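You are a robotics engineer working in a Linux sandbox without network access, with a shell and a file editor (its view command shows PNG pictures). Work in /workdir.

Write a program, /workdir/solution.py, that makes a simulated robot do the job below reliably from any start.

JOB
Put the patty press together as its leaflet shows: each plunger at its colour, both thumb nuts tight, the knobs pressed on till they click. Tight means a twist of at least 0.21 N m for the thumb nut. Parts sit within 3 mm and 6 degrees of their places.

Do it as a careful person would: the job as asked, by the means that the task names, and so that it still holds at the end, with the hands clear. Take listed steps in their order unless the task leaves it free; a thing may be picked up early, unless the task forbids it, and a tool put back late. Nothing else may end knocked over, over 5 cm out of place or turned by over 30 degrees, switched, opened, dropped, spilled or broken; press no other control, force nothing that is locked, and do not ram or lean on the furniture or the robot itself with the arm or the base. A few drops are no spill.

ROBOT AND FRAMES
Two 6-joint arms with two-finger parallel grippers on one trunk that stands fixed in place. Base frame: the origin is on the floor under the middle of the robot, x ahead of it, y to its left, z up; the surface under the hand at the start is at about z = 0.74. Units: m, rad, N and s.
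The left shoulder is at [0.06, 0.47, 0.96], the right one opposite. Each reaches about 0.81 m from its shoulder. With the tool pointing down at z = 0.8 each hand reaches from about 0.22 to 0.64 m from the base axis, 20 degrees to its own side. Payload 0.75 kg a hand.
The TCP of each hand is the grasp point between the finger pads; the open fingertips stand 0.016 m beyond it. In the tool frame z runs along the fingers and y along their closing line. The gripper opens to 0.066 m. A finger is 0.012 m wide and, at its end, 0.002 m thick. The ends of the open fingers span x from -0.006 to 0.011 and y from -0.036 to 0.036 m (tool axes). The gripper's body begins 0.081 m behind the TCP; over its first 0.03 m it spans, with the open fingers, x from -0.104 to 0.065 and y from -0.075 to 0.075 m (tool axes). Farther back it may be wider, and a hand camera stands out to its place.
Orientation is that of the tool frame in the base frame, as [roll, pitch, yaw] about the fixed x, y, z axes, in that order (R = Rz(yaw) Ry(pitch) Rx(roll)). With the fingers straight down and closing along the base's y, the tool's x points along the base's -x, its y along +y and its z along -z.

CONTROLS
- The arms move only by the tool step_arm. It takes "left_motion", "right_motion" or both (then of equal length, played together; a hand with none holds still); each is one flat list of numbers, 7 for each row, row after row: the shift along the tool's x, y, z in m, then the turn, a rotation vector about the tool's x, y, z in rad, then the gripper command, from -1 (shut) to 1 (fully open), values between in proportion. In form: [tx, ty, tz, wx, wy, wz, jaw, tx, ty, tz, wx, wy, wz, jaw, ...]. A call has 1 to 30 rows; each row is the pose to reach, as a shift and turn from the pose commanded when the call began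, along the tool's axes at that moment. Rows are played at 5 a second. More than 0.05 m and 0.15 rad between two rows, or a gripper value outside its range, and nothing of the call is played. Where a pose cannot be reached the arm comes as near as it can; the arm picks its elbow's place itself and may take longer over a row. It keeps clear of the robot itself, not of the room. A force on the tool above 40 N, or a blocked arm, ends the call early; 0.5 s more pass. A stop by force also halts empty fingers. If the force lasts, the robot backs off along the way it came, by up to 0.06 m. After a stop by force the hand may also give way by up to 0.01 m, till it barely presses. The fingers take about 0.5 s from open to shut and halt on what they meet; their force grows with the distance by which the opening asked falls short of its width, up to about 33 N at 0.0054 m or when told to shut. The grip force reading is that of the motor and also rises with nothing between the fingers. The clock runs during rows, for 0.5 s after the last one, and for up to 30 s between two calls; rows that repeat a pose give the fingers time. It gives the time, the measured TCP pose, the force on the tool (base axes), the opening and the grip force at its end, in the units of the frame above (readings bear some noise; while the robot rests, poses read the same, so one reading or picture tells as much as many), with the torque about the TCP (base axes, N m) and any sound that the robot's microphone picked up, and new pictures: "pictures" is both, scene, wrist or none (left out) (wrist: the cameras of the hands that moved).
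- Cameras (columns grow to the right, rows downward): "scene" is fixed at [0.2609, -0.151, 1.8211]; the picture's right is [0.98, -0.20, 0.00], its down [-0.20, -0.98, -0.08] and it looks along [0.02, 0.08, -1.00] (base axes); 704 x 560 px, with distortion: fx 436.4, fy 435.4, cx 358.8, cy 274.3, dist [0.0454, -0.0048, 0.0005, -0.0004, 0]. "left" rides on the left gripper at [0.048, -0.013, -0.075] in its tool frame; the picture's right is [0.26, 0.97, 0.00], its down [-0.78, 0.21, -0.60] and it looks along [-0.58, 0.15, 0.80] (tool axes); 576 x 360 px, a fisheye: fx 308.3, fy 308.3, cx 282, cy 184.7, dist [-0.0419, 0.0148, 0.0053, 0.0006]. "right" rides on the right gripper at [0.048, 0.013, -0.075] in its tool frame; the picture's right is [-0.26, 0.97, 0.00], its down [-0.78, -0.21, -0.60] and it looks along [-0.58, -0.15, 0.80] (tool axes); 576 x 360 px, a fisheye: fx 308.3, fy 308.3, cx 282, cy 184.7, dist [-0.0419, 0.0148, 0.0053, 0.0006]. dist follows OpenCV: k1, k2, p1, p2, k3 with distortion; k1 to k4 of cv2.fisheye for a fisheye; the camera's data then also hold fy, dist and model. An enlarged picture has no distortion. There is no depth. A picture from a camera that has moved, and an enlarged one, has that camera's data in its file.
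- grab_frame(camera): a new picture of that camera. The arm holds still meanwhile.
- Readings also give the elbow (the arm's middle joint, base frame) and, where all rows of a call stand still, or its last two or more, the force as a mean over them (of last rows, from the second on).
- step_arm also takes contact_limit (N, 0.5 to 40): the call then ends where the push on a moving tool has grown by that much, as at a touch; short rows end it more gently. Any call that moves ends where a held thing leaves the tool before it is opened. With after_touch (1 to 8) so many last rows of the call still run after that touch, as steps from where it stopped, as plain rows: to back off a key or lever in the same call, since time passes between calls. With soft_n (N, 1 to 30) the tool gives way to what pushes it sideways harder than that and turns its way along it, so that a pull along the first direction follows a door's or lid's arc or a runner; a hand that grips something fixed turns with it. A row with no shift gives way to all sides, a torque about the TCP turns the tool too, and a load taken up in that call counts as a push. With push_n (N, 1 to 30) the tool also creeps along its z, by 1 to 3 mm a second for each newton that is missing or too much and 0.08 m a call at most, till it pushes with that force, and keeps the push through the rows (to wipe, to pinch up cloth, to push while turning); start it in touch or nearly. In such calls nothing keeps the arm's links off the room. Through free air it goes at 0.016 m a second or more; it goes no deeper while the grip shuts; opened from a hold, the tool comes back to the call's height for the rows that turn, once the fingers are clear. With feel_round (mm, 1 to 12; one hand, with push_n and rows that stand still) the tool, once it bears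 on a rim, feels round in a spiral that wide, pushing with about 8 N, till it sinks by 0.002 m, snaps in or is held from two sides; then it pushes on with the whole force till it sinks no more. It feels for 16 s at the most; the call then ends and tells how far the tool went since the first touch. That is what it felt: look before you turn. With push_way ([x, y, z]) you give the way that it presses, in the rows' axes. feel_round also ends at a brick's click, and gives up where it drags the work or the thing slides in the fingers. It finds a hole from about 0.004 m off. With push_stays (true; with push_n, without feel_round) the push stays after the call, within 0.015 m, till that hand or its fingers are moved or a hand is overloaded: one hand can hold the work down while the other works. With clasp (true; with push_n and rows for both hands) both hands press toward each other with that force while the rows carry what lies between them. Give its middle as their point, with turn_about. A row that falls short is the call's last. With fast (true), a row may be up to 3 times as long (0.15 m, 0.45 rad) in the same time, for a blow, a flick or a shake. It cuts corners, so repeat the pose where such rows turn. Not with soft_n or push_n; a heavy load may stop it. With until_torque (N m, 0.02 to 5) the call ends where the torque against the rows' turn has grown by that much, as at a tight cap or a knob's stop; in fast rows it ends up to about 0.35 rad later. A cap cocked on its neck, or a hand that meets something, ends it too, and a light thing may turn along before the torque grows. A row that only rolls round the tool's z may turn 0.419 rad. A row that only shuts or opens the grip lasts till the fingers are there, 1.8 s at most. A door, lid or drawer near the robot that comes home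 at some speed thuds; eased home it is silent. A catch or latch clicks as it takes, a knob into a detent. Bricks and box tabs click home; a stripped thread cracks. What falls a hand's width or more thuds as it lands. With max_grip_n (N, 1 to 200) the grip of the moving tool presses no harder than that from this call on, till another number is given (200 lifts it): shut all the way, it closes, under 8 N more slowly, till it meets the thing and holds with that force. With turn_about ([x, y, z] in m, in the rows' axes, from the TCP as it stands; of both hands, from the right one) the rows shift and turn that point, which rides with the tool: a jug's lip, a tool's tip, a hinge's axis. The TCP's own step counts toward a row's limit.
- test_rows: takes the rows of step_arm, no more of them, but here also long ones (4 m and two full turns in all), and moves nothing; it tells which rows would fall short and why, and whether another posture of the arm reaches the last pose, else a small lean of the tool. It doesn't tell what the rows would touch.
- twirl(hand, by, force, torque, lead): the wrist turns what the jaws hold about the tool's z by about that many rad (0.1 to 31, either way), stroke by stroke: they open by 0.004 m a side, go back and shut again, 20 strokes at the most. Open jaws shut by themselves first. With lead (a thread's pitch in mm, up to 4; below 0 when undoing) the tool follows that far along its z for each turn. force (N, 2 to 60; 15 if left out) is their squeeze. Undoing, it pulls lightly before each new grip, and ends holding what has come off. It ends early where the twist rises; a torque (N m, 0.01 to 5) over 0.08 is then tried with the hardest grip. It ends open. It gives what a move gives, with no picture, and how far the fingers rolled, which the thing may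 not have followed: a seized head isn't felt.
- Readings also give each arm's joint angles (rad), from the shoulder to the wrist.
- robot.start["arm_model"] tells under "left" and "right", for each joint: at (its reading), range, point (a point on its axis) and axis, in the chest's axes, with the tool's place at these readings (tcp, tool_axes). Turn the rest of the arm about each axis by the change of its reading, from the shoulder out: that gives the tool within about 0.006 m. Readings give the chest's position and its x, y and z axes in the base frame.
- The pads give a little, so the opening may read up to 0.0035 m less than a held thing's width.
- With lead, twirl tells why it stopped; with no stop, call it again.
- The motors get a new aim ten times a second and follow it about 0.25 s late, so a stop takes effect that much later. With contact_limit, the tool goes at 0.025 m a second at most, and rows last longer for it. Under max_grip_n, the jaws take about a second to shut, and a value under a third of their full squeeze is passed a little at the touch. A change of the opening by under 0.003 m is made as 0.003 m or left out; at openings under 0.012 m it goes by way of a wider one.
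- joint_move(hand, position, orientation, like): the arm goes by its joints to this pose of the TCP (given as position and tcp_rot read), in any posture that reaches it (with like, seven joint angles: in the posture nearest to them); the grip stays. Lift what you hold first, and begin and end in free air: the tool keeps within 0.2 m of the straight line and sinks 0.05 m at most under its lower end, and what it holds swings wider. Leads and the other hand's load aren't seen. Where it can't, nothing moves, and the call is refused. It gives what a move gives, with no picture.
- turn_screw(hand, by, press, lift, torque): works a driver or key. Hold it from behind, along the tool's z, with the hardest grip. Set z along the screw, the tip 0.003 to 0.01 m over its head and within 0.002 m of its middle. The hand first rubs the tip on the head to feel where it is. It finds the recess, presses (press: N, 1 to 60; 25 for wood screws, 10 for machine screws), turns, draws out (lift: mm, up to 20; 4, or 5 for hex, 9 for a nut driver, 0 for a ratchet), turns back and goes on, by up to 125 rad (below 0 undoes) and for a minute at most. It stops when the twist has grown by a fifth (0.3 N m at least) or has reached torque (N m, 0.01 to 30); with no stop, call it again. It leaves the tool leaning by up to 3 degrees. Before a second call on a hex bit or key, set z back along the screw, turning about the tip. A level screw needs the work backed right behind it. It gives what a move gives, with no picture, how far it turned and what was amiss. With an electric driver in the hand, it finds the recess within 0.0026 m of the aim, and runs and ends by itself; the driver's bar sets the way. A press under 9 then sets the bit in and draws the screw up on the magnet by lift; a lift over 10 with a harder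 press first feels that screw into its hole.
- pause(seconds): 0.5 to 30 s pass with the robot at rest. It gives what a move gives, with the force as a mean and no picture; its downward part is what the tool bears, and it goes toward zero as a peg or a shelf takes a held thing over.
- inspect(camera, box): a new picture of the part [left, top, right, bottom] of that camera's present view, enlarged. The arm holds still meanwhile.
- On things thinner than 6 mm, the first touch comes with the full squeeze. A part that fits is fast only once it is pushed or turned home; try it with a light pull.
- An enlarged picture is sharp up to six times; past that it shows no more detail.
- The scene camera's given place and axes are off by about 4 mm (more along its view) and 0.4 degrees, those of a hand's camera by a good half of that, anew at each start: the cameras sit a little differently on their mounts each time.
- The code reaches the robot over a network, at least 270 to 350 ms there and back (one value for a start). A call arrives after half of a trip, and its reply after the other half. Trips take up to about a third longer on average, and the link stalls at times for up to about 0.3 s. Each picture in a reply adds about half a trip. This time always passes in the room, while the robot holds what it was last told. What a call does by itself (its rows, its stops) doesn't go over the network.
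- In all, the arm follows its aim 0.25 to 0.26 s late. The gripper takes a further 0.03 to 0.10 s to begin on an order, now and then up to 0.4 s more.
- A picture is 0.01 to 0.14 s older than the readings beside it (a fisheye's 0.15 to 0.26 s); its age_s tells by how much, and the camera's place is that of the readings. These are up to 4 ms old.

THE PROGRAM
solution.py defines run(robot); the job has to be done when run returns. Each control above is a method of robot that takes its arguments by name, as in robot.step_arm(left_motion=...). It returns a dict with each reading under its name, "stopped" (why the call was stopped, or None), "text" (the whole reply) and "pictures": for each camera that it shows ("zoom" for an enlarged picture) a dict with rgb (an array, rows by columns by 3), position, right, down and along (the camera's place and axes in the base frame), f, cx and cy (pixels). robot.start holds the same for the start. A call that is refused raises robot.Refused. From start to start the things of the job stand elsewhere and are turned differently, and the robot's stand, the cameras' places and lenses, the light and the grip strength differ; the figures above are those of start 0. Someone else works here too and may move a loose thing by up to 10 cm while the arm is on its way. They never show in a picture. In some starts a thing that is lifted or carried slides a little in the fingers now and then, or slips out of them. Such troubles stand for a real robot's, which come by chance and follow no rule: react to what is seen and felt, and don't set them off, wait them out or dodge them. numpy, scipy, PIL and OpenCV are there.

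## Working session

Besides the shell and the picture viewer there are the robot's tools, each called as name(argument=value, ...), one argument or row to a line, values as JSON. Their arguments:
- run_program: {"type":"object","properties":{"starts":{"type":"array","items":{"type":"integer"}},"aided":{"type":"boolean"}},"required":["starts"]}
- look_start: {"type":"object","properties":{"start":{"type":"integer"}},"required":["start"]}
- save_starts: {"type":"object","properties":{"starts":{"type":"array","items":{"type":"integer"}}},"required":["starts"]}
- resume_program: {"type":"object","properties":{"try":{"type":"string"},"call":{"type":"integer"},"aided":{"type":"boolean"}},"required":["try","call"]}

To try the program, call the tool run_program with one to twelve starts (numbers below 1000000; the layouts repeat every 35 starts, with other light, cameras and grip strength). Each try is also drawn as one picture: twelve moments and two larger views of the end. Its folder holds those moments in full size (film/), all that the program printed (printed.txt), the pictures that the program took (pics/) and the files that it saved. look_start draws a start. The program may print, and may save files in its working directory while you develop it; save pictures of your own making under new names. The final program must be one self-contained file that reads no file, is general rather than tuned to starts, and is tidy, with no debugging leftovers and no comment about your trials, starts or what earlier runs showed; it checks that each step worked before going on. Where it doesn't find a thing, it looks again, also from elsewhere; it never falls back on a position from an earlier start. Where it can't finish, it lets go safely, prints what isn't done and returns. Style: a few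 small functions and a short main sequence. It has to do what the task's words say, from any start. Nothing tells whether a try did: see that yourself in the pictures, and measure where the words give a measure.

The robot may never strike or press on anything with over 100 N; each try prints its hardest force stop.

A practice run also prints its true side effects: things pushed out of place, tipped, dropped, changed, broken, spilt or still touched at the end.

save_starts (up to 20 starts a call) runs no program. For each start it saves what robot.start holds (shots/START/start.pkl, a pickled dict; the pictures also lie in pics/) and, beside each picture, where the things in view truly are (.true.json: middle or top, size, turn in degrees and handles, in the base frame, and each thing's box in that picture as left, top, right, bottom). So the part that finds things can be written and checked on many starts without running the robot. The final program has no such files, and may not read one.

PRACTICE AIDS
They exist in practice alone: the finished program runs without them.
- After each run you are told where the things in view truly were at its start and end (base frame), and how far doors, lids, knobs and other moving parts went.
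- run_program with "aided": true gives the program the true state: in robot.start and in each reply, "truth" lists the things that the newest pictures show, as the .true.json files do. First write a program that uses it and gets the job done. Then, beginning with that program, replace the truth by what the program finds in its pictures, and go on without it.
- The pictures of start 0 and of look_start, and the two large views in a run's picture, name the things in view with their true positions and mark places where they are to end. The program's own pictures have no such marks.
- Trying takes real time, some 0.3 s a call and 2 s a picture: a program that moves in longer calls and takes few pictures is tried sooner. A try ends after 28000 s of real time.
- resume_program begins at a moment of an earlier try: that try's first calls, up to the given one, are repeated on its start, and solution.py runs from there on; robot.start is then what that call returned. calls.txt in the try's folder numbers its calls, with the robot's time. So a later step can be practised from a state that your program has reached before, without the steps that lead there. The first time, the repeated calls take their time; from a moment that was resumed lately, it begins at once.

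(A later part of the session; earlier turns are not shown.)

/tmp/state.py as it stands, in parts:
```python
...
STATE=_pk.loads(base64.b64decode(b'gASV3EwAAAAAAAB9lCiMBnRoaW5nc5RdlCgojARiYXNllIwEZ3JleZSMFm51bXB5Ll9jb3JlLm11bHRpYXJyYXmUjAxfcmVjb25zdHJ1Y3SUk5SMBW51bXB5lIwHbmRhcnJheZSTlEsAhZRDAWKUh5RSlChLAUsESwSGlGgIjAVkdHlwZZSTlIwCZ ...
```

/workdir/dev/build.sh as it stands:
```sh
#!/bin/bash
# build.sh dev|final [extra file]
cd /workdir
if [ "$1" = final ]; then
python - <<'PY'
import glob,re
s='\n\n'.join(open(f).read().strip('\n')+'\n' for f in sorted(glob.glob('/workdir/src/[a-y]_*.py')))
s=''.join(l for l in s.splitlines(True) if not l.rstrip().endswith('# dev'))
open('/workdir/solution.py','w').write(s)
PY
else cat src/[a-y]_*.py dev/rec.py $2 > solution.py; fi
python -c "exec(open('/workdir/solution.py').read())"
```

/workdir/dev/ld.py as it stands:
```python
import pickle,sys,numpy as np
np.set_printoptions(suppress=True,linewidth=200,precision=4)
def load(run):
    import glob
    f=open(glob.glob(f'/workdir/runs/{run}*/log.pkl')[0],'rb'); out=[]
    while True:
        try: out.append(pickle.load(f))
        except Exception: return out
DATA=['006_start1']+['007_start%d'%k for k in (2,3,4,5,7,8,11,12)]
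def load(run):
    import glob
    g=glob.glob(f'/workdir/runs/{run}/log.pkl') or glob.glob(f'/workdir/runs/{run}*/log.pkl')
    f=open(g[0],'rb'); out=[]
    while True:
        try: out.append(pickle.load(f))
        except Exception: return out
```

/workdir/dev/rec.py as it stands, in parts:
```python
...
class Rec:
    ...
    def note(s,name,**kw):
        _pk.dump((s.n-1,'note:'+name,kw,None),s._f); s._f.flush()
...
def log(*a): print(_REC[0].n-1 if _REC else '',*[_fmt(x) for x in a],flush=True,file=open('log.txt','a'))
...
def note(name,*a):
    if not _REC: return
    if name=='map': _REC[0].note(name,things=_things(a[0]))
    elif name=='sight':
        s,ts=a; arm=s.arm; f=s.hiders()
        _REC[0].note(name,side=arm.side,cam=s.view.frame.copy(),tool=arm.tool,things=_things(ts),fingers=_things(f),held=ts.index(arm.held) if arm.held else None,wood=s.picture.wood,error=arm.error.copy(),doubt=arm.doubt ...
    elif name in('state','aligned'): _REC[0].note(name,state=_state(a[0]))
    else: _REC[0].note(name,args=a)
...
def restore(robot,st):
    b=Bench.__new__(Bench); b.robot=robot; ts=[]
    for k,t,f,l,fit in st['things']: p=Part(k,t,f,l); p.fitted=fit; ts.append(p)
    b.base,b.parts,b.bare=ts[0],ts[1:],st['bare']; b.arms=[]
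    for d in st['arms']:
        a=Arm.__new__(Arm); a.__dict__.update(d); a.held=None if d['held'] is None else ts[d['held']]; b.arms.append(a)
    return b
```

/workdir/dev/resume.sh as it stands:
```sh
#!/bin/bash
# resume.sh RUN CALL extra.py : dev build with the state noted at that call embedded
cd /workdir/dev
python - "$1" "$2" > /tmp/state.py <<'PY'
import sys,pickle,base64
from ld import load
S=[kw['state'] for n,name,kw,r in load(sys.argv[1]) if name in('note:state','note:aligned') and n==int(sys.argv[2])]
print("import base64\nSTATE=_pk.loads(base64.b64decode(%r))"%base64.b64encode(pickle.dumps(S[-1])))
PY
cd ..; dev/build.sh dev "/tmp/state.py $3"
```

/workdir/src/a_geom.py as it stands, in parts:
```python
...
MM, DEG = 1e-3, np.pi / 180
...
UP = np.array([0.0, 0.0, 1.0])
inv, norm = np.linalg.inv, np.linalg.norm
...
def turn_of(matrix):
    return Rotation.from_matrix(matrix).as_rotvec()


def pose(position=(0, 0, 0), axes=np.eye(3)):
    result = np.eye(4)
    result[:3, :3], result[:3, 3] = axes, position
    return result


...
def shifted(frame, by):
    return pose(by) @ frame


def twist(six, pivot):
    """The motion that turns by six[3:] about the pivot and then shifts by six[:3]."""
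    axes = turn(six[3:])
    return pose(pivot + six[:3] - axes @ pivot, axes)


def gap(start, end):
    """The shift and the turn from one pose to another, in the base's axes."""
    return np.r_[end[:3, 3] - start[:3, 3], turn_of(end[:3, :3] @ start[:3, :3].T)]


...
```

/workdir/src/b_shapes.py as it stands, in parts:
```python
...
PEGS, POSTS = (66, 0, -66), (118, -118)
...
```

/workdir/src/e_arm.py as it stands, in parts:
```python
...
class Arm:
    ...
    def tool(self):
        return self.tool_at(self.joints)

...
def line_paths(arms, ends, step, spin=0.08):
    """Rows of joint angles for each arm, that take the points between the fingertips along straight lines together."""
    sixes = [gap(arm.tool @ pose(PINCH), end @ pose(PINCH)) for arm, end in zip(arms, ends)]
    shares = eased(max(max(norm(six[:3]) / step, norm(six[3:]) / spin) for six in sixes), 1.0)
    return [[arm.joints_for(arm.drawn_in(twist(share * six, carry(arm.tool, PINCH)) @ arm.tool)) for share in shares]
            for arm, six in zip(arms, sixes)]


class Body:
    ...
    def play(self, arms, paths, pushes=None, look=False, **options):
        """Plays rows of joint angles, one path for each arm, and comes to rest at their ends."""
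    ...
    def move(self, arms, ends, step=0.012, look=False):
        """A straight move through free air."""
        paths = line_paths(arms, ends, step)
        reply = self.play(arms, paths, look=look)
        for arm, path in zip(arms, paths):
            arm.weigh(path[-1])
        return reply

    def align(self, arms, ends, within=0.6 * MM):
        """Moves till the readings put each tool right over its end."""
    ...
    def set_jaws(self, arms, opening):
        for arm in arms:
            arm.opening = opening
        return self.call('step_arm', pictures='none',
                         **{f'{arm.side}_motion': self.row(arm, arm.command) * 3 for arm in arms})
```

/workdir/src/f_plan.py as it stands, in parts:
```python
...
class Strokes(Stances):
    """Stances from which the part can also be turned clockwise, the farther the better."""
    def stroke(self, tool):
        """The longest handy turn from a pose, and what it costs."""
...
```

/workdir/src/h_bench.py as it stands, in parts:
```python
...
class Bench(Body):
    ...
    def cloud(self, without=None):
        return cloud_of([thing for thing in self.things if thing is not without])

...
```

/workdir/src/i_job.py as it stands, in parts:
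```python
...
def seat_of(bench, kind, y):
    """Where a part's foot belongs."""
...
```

View /workdir/pics/a.png

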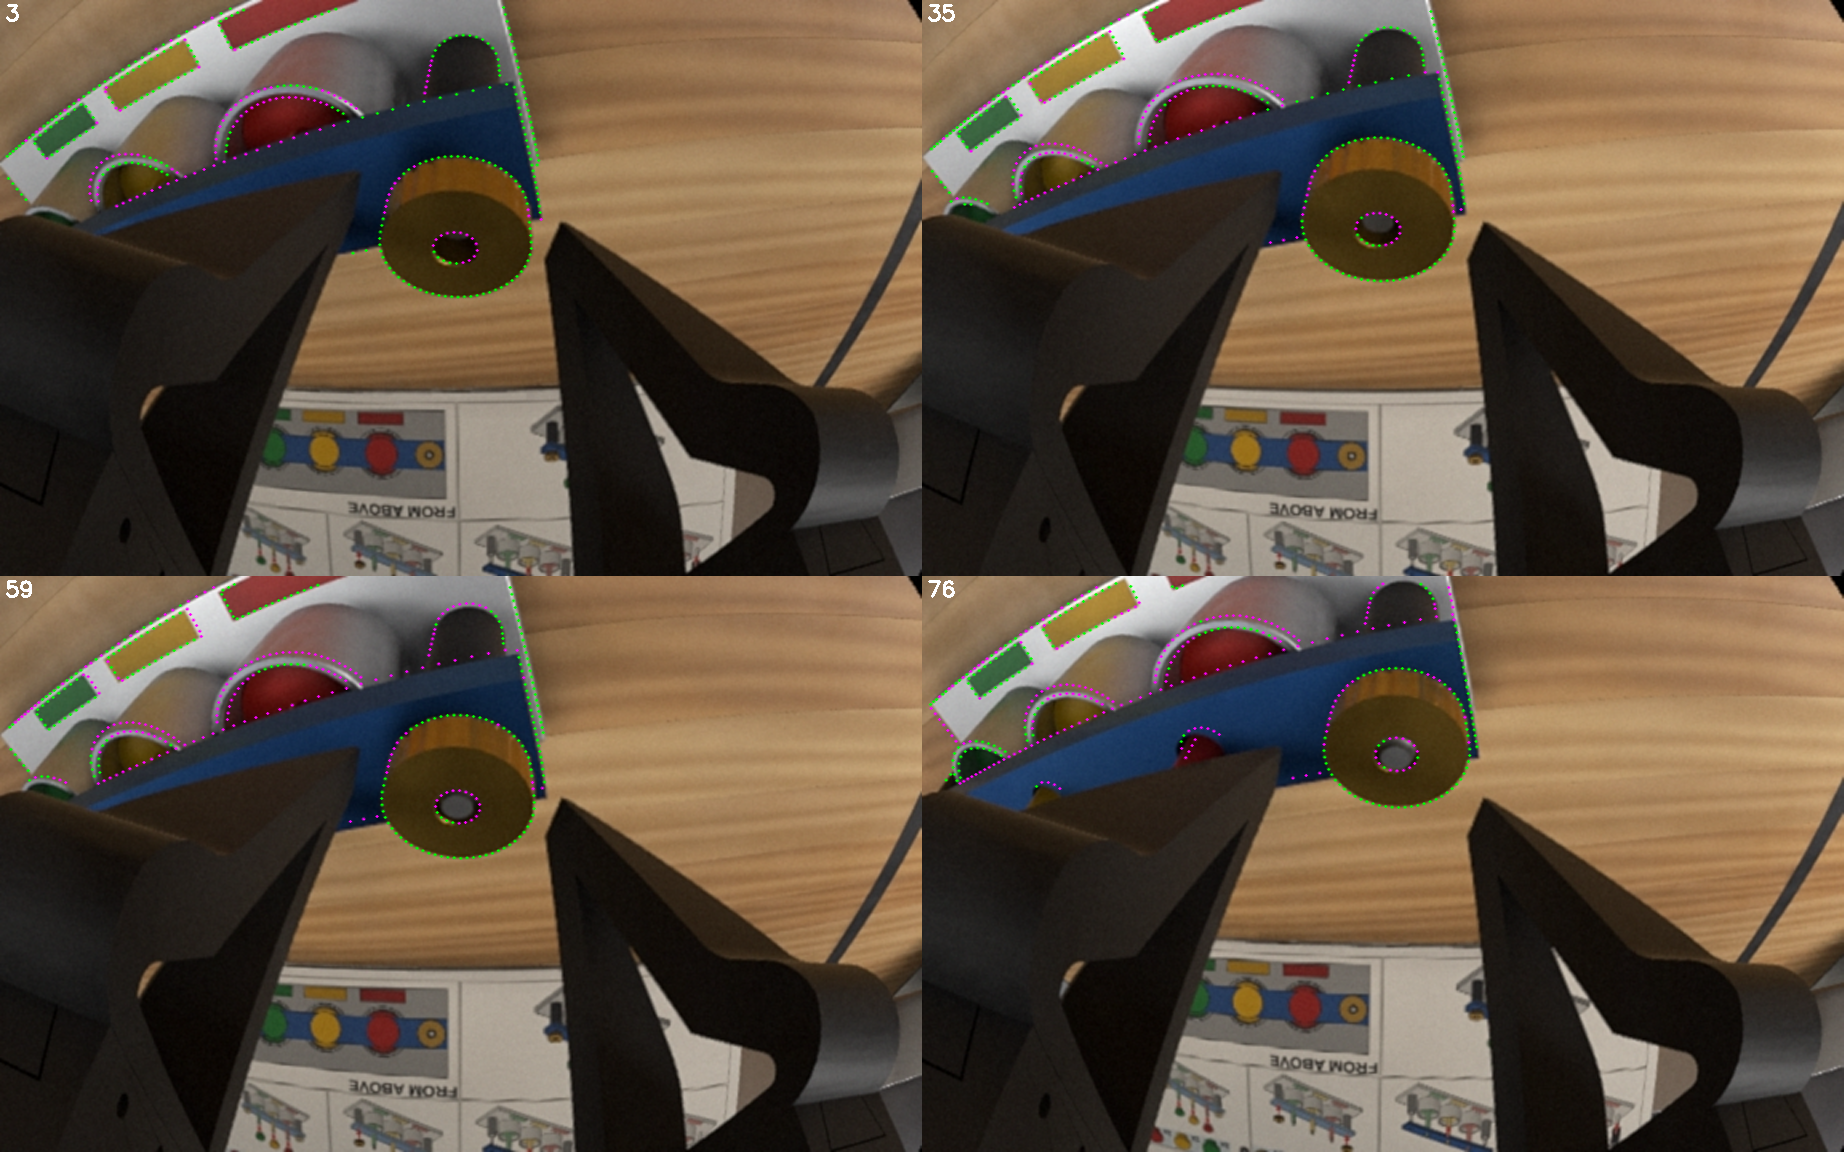

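```bash
cd /workdir
cat > dev/e7.py <<'E'
def run(robot):
    robot=Rec(robot); b=restore(robot,STATE); arm=[a for a in b.arms if a.held][0]; nut=arm.held
    seat=min((seat_of(b,'nut',y) for y in POSTS),key=lambda s:norm(s[:3,3]-arm.tool[:3,3]))
    goal=pose(seat[:3,3],(arm.tool@arm.grip)[:3,:3]); axis=goal[:3,3]
    first=shifted(goal@inv(arm.grip),0*UP)
    angle=Strokes(arm,nut,goal,10*MM,b.cloud(nut)).stroke(first)[1]; log('stroke',angle)
    at=lambda a:shifted(twist(np.r_[0,0,0,-a*UP],axis)@first,left*UP)
    left=7.3*MM; total=0
    def tell(name,r): log(name,total,-turn_of(arm.tool[:3,:3]@first[:3,:3].T)[2]/DEG,gap(first,arm.tool)[2]*1e3,arm.width*1e3,r[arm.side+'_wrist_torque'],-np.dot(r[arm.side+'_wrist_torque'],arm.reading[:3,2]),r[arm.side+'_grasp_force'],r['stopped'],[(t['centre'][2]*1e3,t['yaw']) for t in r.get('truth',[]) if 'nut' in t['name']][:1])
    for k in range(20):
        if k<18:
            r=b.play([arm],line_paths([arm],[at(angle)],.01,.12)); total+=angle; tell('turn',r)
        else:
            note('state',b)
            for a in np.r_[np.arange(.05,.8,.05),1.2,1.6]: r=b.play([arm],line_paths([arm],[at(a)],.01,.12)); tell('step %.1f'%(a/DEG),r)
        left=max(0,7.3*MM-total*1.25*MM/2/np.pi)
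        b.set_jaws([arm],.042); arm.held=None
        b.play([arm],line_paths([arm],[at(0)],.01,.12)); b.align([arm],[at(0)],1*MM)
        tell('shut',b.set_jaws([arm],0.0))
    b.set_jaws([arm],.042); b.move([arm],[shifted(arm.tool,.04*UP)],look=True); nut.fitted=True; nut.frame=goal; note('state',b)
E
dev/resume.sh 013_start1 332 dev/e7.py
```

```text
(no output)
```

resume_program(
  try="013_start1",
  call=332,
  aided=true,
)

```text
start 1: the program ran to its end; ended at 1323 s after 153 calls; force stops 0; side effects: none; picture: runs/015_start1/film.png
truly, at the start (base frame, m): ejector disc middle [0.51, 0.19, 0.747], turned 45.0 degrees; mould ring middle [0.293, -0.1, 0.761], turned -3.0 degrees; red plunger middle [0.471, -0.226, 0.792], turned 58.0 degrees; ejector disc middle [0.698, 0.318, 0.747], turned -28.0 degrees; mould ring middle [0.406, 0.196, 0.761], turned -97.0 degrees; yellow plunger middle [0.38, -0.197, 0.792], turned -93.0 degrees; ejector disc middle [0.51, 0.311, 0.747], turned 173.0 degrees; mould ring middle [0.605, 0.171, 0.761], turned 163.0 degrees; green plunger middle [0.609, -0.202, 0.792], turned 98.0 degrees; bridge bar middle [0.378, 0.006, 0.746], turned -92.0 degrees; spacer tube middle [0.574, -0.086, 0.767], turned 65.0 degrees; spacer tube middle [0.623, 0.036, 0.767], turned -101.0 degrees; red plunger knob middle [0.375, -0.301, 0.753], turned 5.0 degrees; yellow plunger knob middle [0.486, -0.32, 0.753], turned -101.0 degrees; green plunger knob middle [0.663, -0.338, 0.753], turned 175.0 degrees; thumb nut middle [0.308, 0.122, 0.747], turned -72.0 degrees
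truly, at the end (base frame, m): mould ring middle [0.471, -0.09, 0.775], turned -21.0 degrees; red plunger middle [0.47, 0.042, 0.821], turned 74.0 degrees; mould ring middle [0.47, 0.042, 0.775], turned -110.0 degrees; yellow plunger middle [0.47, -0.024, 0.821], turned -77.0 degrees; mould ring middle [0.471, -0.024, 0.775], turned 148.0 degrees; green plunger middle [0.47, -0.09, 0.821], turned 113.0 degrees; bridge bar middle [0.47, -0.025, 0.815], turned -90.0 degrees; spacer tube middle [0.47, -0.143, 0.781], turned 96.0 degrees; spacer tube middle [0.47, 0.093, 0.781], turned -131.0 degrees; red plunger knob middle [0.375, -0.301, 0.753], turned 5.0 degrees; yellow plunger knob middle [0.486, -0.32, 0.753], turned -101.0 degrees; green plunger knob middle [0.663, -0.338, 0.753], turned 175.0 degrees; thumb nut middle [0.47, 0.093, 0.828], turned -71.0 degrees; thumb nut middle [0.271, -0.181, 0.747], turned 22.0 degrees; patty press base middle [0.47, -0.025, 0.788], turned -90.0 degrees; patty press leaflet middle [0.797, 0.013, 0.873], turned -99.0 degrees
```

```bash
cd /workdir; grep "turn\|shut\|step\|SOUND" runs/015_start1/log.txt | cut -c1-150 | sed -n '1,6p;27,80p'
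```

```text
1 turn 2.09 120.04 7.93 29.00 [-0.19 -0.21 0.06] -0.01 24.80 None [[836.00 -175.00]]
5 shut 2.09 0.12 8.07 29.00 [-0.11 -0.11 -0.06] -0.05 25.00 None [[836.00 -175.00]]
6 turn 4.19 119.82 8.55 29.00 [0.00 0.04 0.11] 0.11 24.50 None [[835.00 66.00]]
10 shut 4.19 -0.13 7.15 29.00 [-0.16 0.16 -0.05] -0.00 25.10 None [[835.00 66.00]]
11 turn 6.28 119.79 7.47 29.00 [-0.07 -0.23 0.13] 0.08 24.80 None [[835.00 -53.00]]
15 shut 6.28 0.05 6.45 29.00 [0.12 -0.07 0.04] 0.01 25.30 None [[835.00 -53.00]]
71 turn 29.32 119.92 3.25 28.40 [-0.14 0.19 0.03] 0.02 25.00 None [[830.00 76.00]]
75 shut 29.32 0.02 1.09 28.40 [0.14 0.06 0.00] -0.02 25.60 None [[830.00 76.00]]
76 turn 31.42 119.89 1.69 28.40 [-0.06 -0.16 0.04] 0.00 25.40 None [[830.00 -44.00]]
81 shut 31.42 -0.22 0.46 28.40 [-0.10 -0.13 -0.02] -0.01 24.90 None [[830.00 -44.00]]
82 turn 33.51 119.72 0.83 28.40 [0.00 0.03 0.12] 0.12 24.50 None [[829.00 -164.00]]
87 shut 33.51 -0.01 1.13 28.40 [-0.12 0.27 -0.09] -0.04 24.70 None [[829.00 -164.00]]
88 turn 35.60 119.60 1.48 28.40 [-0.27 -0.16 0.12] 0.03 24.80 None [[829.00 76.00]]
92 shut 35.60 0.02 0.34 28.40 [0.00 0.19 -0.04] -0.02 25.00 None [[829.00 76.00]]
93 turn 37.70 119.52 1.07 28.40 [-0.31 -0.23 0.18] 0.07 24.90 None [[828.00 -44.00]]
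101 shut 37.70 0.02 0.16 28.40 [0.04 -0.12 0.06] 0.04 25.00 None [[828.00 -44.00]]
102 step 2.9 37.70 2.82 0.23 28.40 [0.10 0.06 0.11] 0.10 25.50 None [[828.00 -46.00]]
103 step 5.7 37.70 5.52 0.22 28.40 [-0.10 -0.11 0.17] 0.17 24.90 None [[828.00 -49.00]]
104 step 8.6 37.70 8.15 0.27 28.40 [-0.07 -0.13 0.09] 0.08 25.50 None [[828.00 -52.00]]
105 step 11.5 37.70 11.14 0.25 28.40 [-0.07 -0.24 0.17] 0.14 25.00 None [[828.00 -55.00]]
106 step 14.3 37.70 14.00 0.30 28.40 [0.00 -0.20 0.15] 0.12 24.90 None [[828.00 -58.00]]
107 step 17.2 37.70 16.81 0.36 28.40 [-0.03 -0.18 0.17] 0.14 25.20 None [[828.00 -61.00]]
108 step 20.1 37.70 19.43 0.31 28.40 [-0.12 -0.20 0.21] 0.19 25.00 None [[828.00 -63.00]]
109 step 22.9 37.70 21.84 0.25 28.40 [0.00 0.35 0.26] 0.32 25.00 None [[828.00 -65.00]]
110 step 25.8 37.70 24.77 0.29 28.40 [-0.27 -0.07 0.33] 0.34 25.10 None [[828.00 -68.00]]
111 step 28.6 37.70 27.75 0.33 28.40 [-0.22 -0.15 0.35] 0.33 24.80 None [[828.00 -70.00]]
112 step 31.5 37.70 30.81 0.35 28.70 [-0.22 -0.11 0.34] 0.33 24.80 None [[828.00 -70.00]]
113 step 34.4 37.70 33.71 0.37 29.00 [-0.20 -0.03 0.28] 0.28 25.00 None [[828.00 -70.00]]
114 step 37.2 37.70 36.42 0.67 29.00 [-0.05 -0.09 0.32] 0.30 24.90 None [[828.00 -70.00]]
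115 step 40.1 37.70 39.57 0.71 29.00 [-0.05 -0.08 0.32] 0.30 24.90 None [[828.00 -71.00]]
116 step 43.0 37.70 42.51 0.58 29.00 [0.02 0.39 0.12] 0.20 25.20 None [[828.00 -71.00]]
117 step 68.8 37.70 68.10 0.88 28.70 [-0.10 -0.17 0.19] 0.14 25.50 None [[828.00 -71.00]]
118 step 91.7 37.70 90.12 -1.18 0.00 [0.05 0.05 0.02] 0.04 15.70 stopped in row 7 (left hand): the held thing left the tool; the commanded pose is now
126 shut 37.70 -0.11 8.32 28.10 [-0.18 0.03 -0.10] -0.06 25.00 None [[828.00 -71.00]]
127 step 2.9 37.70 2.22 8.27 28.10 [-0.12 -0.01 0.25] 0.26 24.90 None [[828.00 -71.00]]
128 step 5.7 37.70 5.66 11.72 0.00 [0.07 0.08 0.01] 0.01 19.50 stopped in row 4 (left hand): the held thing left the tool; the commanded pose is now t
129 step 8.6 37.70 8.42 11.80 0.00 [-0.03 0.00 -0.06] -0.05 19.80 None [[828.00 -71.00]]
130 step 11.5 37.70 11.26 11.88 0.00 [0.13 0.12 -0.03] -0.03 19.90 None [[828.00 -71.00]]
131 step 14.3 37.70 14.21 12.05 0.00 [0.02 0.07 -0.05] -0.04 19.60 None [[828.00 -71.00]]
132 step 17.2 37.70 17.10 12.20 0.00 [0.15 0.17 -0.01] -0.00 19.40 None [[828.00 -71.00]]
133 step 20.1 37.70 20.06 12.38 0.00 [0.11 0.13 -0.02] -0.01 19.90 None [[828.00 -71.00]]
134 step 22.9 37.70 22.75 12.40 0.00 [0.04 0.06 0.01] 0.02 19.30 None [[828.00 -71.00]]
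135 step 25.8 37.70 25.75 12.43 0.00 [-0.01 -0.08 0.03] 0.01 19.70 None [[828.00 -71.00]]
136 step 28.6 37.70 28.73 12.26 0.00 [0.02 0.07 0.01] 0.02 19.80 None [[828.00 -71.00]]
137 step 31.5 37.70 31.27 12.30 0.00 [0.04 -0.04 0.06] 0.05 19.90 None [[828.00 -71.00]]
138 step 34.4 37.70 34.46 12.19 0.00 [0.06 0.00 0.02] 0.01 18.80 None [[828.00 -71.00]]
139 step 37.2 37.70 37.16 12.10 0.00 [0.02 -0.10 0.07] 0.04 19.30 None [[828.00 -71.00]]
140 step 40.1 37.70 40.03 12.42 0.00 [-0.01 -0.03 0.07] 0.06 19.50 None [[828.00 -71.00]]
141 step 43.0 37.70 42.93 12.29 0.00 [0.08 0.07 -0.08] -0.07 19.60 None [[828.00 -71.00]]
142 step 68.8 37.70 68.56 11.96 0.00 [-0.02 -0.02 0.08] 0.07 20.10 None [[828.00 -71.00]]
143 step 91.7 37.70 91.37 11.85 0.00 [-0.01 -0.03 0.06] 0.05 19.30 None [[828.00 -71.00]]
151 shut 37.70 -0.24 7.25 28.40 [-0.08 -0.09 0.03] 0.04 24.80 None [[828.00 -71.00]]
```

```bash
cd /workdir; wc -l src/*.py; cat src/a_geom.py src/b_shapes.py
```

```text
   62 src/a_geom.py
  100 src/b_shapes.py
  211 src/c_vision.py
  113 src/d_survey.py
  203 src/e_arm.py
  119 src/f_plan.py
   84 src/g_sight.py
  174 src/h_bench.py
  114 src/i_job.py
 1180 total
"""Assembles the patty press as its leaflet shows.

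The scene camera maps the parts. Each hand finds its own true pose by fitting that map to its camera's
pictures, and is steered joint by joint with its sag and friction allowed for.
"""
from collections import namedtuple
from itertools import permutations, product

import cv2
import numpy as np
from scipy.spatial import ConvexHull
from scipy.spatial.transform import Rotation

MM, DEG = 1e-3, np.pi / 180
TABLE = 0.74
UP = np.array([0.0, 0.0, 1.0])
inv, norm = np.linalg.inv, np.linalg.norm


class Failed(Exception):
    """A step that could not be done."""


# ---------------------------------------------------------------- poses

def turn(vector):
    return cv2.Rodrigues(np.array(vector, float))[0]


def turn_of(matrix):
    return Rotation.from_matrix(matrix).as_rotvec()


def pose(position=(0, 0, 0), axes=np.eye(3)):
    result = np.eye(4)
    result[:3, :3], result[:3, 3] = axes, position
    return result


def carry(frame, points):
    return np.asarray(points, float) @ frame[:3, :3].T + frame[:3, 3]


def shifted(frame, by):
    return pose(by) @ frame


def twist(six, pivot):
    """The motion that turns by six[3:] about the pivot and then shifts by six[:3]."""
    axes = turn(six[3:])
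    return pose(pivot + six[:3] - axes @ pivot, axes)


def gap(start, end):
    """The shift and the turn from one pose to another, in the base's axes."""
    return np.r_[end[:3, 3] - start[:3, 3], turn_of(end[:3, :3] @ start[:3, :3].T)]


def tilt_of(frame):
    return np.arccos(np.clip(frame[2, 2], -1, 1))


# ---------------------------------------------------------------- shapes (given in mm)

def round_shape(*profile, at=0.0, sides=40):
    """The corners of a convex turned shape, from (radius, height) pairs."""
    angle = np.arange(sides) * 2 * np.pi / sides
    return MM * np.concatenate([np.c_[r * np.cos(angle), at + r * np.sin(angle), z + 0 * angle] for r, z in profile])


def box_shape(xs, ys, zs):
    return MM * np.array([(x, y, z) for x in xs for y in ys for z in zs], float)


class Solid:
    def __init__(self, corners):
        hull = ConvexHull(corners)
        self.corners, self.planes = corners, np.unique(hull.equations.round(7), axis=0)
        self.middle = corners.mean(0)
        self.reach = norm(corners - self.middle, axis=1).max()
        skin = np.linspace(corners[hull.simplices], corners[np.roll(hull.simplices, 1, 1)], 2 + int(self.reach / (3 * MM)))
        skin = skin[::-1].reshape(-1, 3)
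        self.skin = skin[np.unique(np.round(skin / (5 * MM)), axis=0, return_index=True)[1]]

    def distance(self, points):
        """How near the nearest of the points comes to the solid, at the least."""
        near = points[norm(points - self.middle, axis=1) < self.reach + 0.04]
        return (near @ self.planes[:, :3].T + self.planes[:, 3]).max(1).min(initial=0.04)

    def blocks(self, eye, points, margin):
        """Which lines of sight, ending a little short of their points, pass through the solid grown by margin."""
        rays = points - eye
        length = norm(rays, axis=1)
        hit = norm(np.cross(rays, self.middle - eye), axis=1) < (self.reach + 2 * abs(margin)) * length
        slope = rays[hit] @ self.planes[:, :3].T
        with np.errstate(divide='ignore', invalid='ignore'):
            cut = (margin - self.planes[:, 3] - self.planes[:, :3] @ eye) / slope
        enter = np.where(slope < 0, cut, 0).max(1, initial=0)
        leave = np.where(slope >= 0, cut, 1).min(1, initial=1)
        hit[hit] = enter < np.minimum(leave, 1 - max(0, 3 * margin) / length[hit])
        return hit


PLATE, PEG_TOP, POST_TOP = 14, 22, 97
PEGS, POSTS = (66, 0, -66), (118, -118)
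COLOURS = ('red', 'yellow', 'green')
FINGERTIP = np.r_[box_shape((-2.6, 7.3), (0.2, 2), (16.9,)), box_shape((-19.5, 16.4), (4.9, 23.3), (-30,))]
BODIES = {
    'disc': [round_shape((22.6, 0), (23.3, 0.7), (23.3, 14), (22.3, 15))],
    'ring': [round_shape((27.8, 0), (27.8, 42))],
    'plunger': [round_shape((21.8, 0), (23.2, 1.5), (23.2, 12.4), (22.4, 13.3)),
                round_shape((5.8, 13), (5.8, 93), (5, 94), sides=16),
                round_shape((3.9, 93.5), (3.9, 103), (2.8, 104), sides=16)],
    'spacer': [round_shape((10.8, 0), (11.3, 0.5), (11.3, 54.5), (10.8, 55), sides=24)],
    'bar': [box_shape((-16, 16), (-135, 135), (0, 12))],
    'nut': [round_shape((14.75, 5), (14.75, 15))],
    'knob': [round_shape((11.6, 0), (11.6, 13), sides=24),
             round_shape((17, 12.5), (17.8, 13.3), (17.8, 22.3), (16.5, 23.6), (9, 26))],
    'base': [box_shape((-47.5, 47.5), (-135, 135), (0, PLATE))]
    + [round_shape((5, PLATE), (5, 78), (4, POST_TOP - 1), (3, POST_TOP), at=y, sides=12) for y in POSTS]
    + [round_shape((4, PLATE), (4, PEG_TOP - 1), (3, PEG_TOP), at=y, sides=12) for y in PEGS],
    'tip': [FINGERTIP],
    'finger': [FINGERTIP, np.r_[box_shape((-19.5, 16.4), (5, 24), (-29,)), box_shape((-12, 12), (39,), (-29,)),
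                                box_shape((-23, 23), (6, 37), (-43,)), box_shape((-30, 28), (4, 42), (-81,))]],
    'hand': [box_shape((-25, 25), (-75, 75), (-105, -81)), box_shape((-104, 0), (-22, 22), (-135, -83)),
             box_shape((0, 66), (-30, 30), (-100, -70)), box_shape((-32, 32), (-30, 30), (-230, -81))],
}
SOLIDS = {kind: [Solid(corners) for corners in shapes] for kind, shapes in BODIES.items()}
FACES = {
    'ring': [(round_shape((27.8, 42)), 'grey'), (round_shape((24.1, 42)), '-grey')],
    'nut': [(round_shape((4.3, 15), sides=20), 'hole')],
    'bar': [(round_shape((6.9 if y in PEGS else 5.5, 12), at=y, sides=20), '-blue') for y in PEGS + POSTS],
    'base': [(box_shape((-47.5, 47.5), (-135, 135), (PLATE,)), 'grey')],
}


class Part:
    """A rigid thing, with its frame under the middle of its foot."""

    def __init__(self, kind, tone, frame, labels=()):
        self.kind, self.tone, self.frame, self.labels = kind, tone, frame, labels
        self.solids = SOLIDS[kind]
        self.fitted = False

    def __str__(self):
        return f'{self.tone} {self.kind}' if self.tone in COLOURS else self.kind

    @property
    def place(self):
        return self.frame[:3, 3]

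    @property
    def height(self):
        return max(solid.corners[:, 2].max() for solid in self.solids)

    def outlines(self):
        """Convex shapes whose borders show in a picture, each with the tone inside it."""
        shapes = [] if self.tone == 'grey' else [(solid.corners, self.tone) for solid in self.solids]
        labels = [(box_shape((-44.9, -32.3), (y - 25, y + 25), (PLATE,)), tone) for y, tone in zip(PEGS, self.labels)]
        return shapes + FACES.get(self.kind, []) + labels
```

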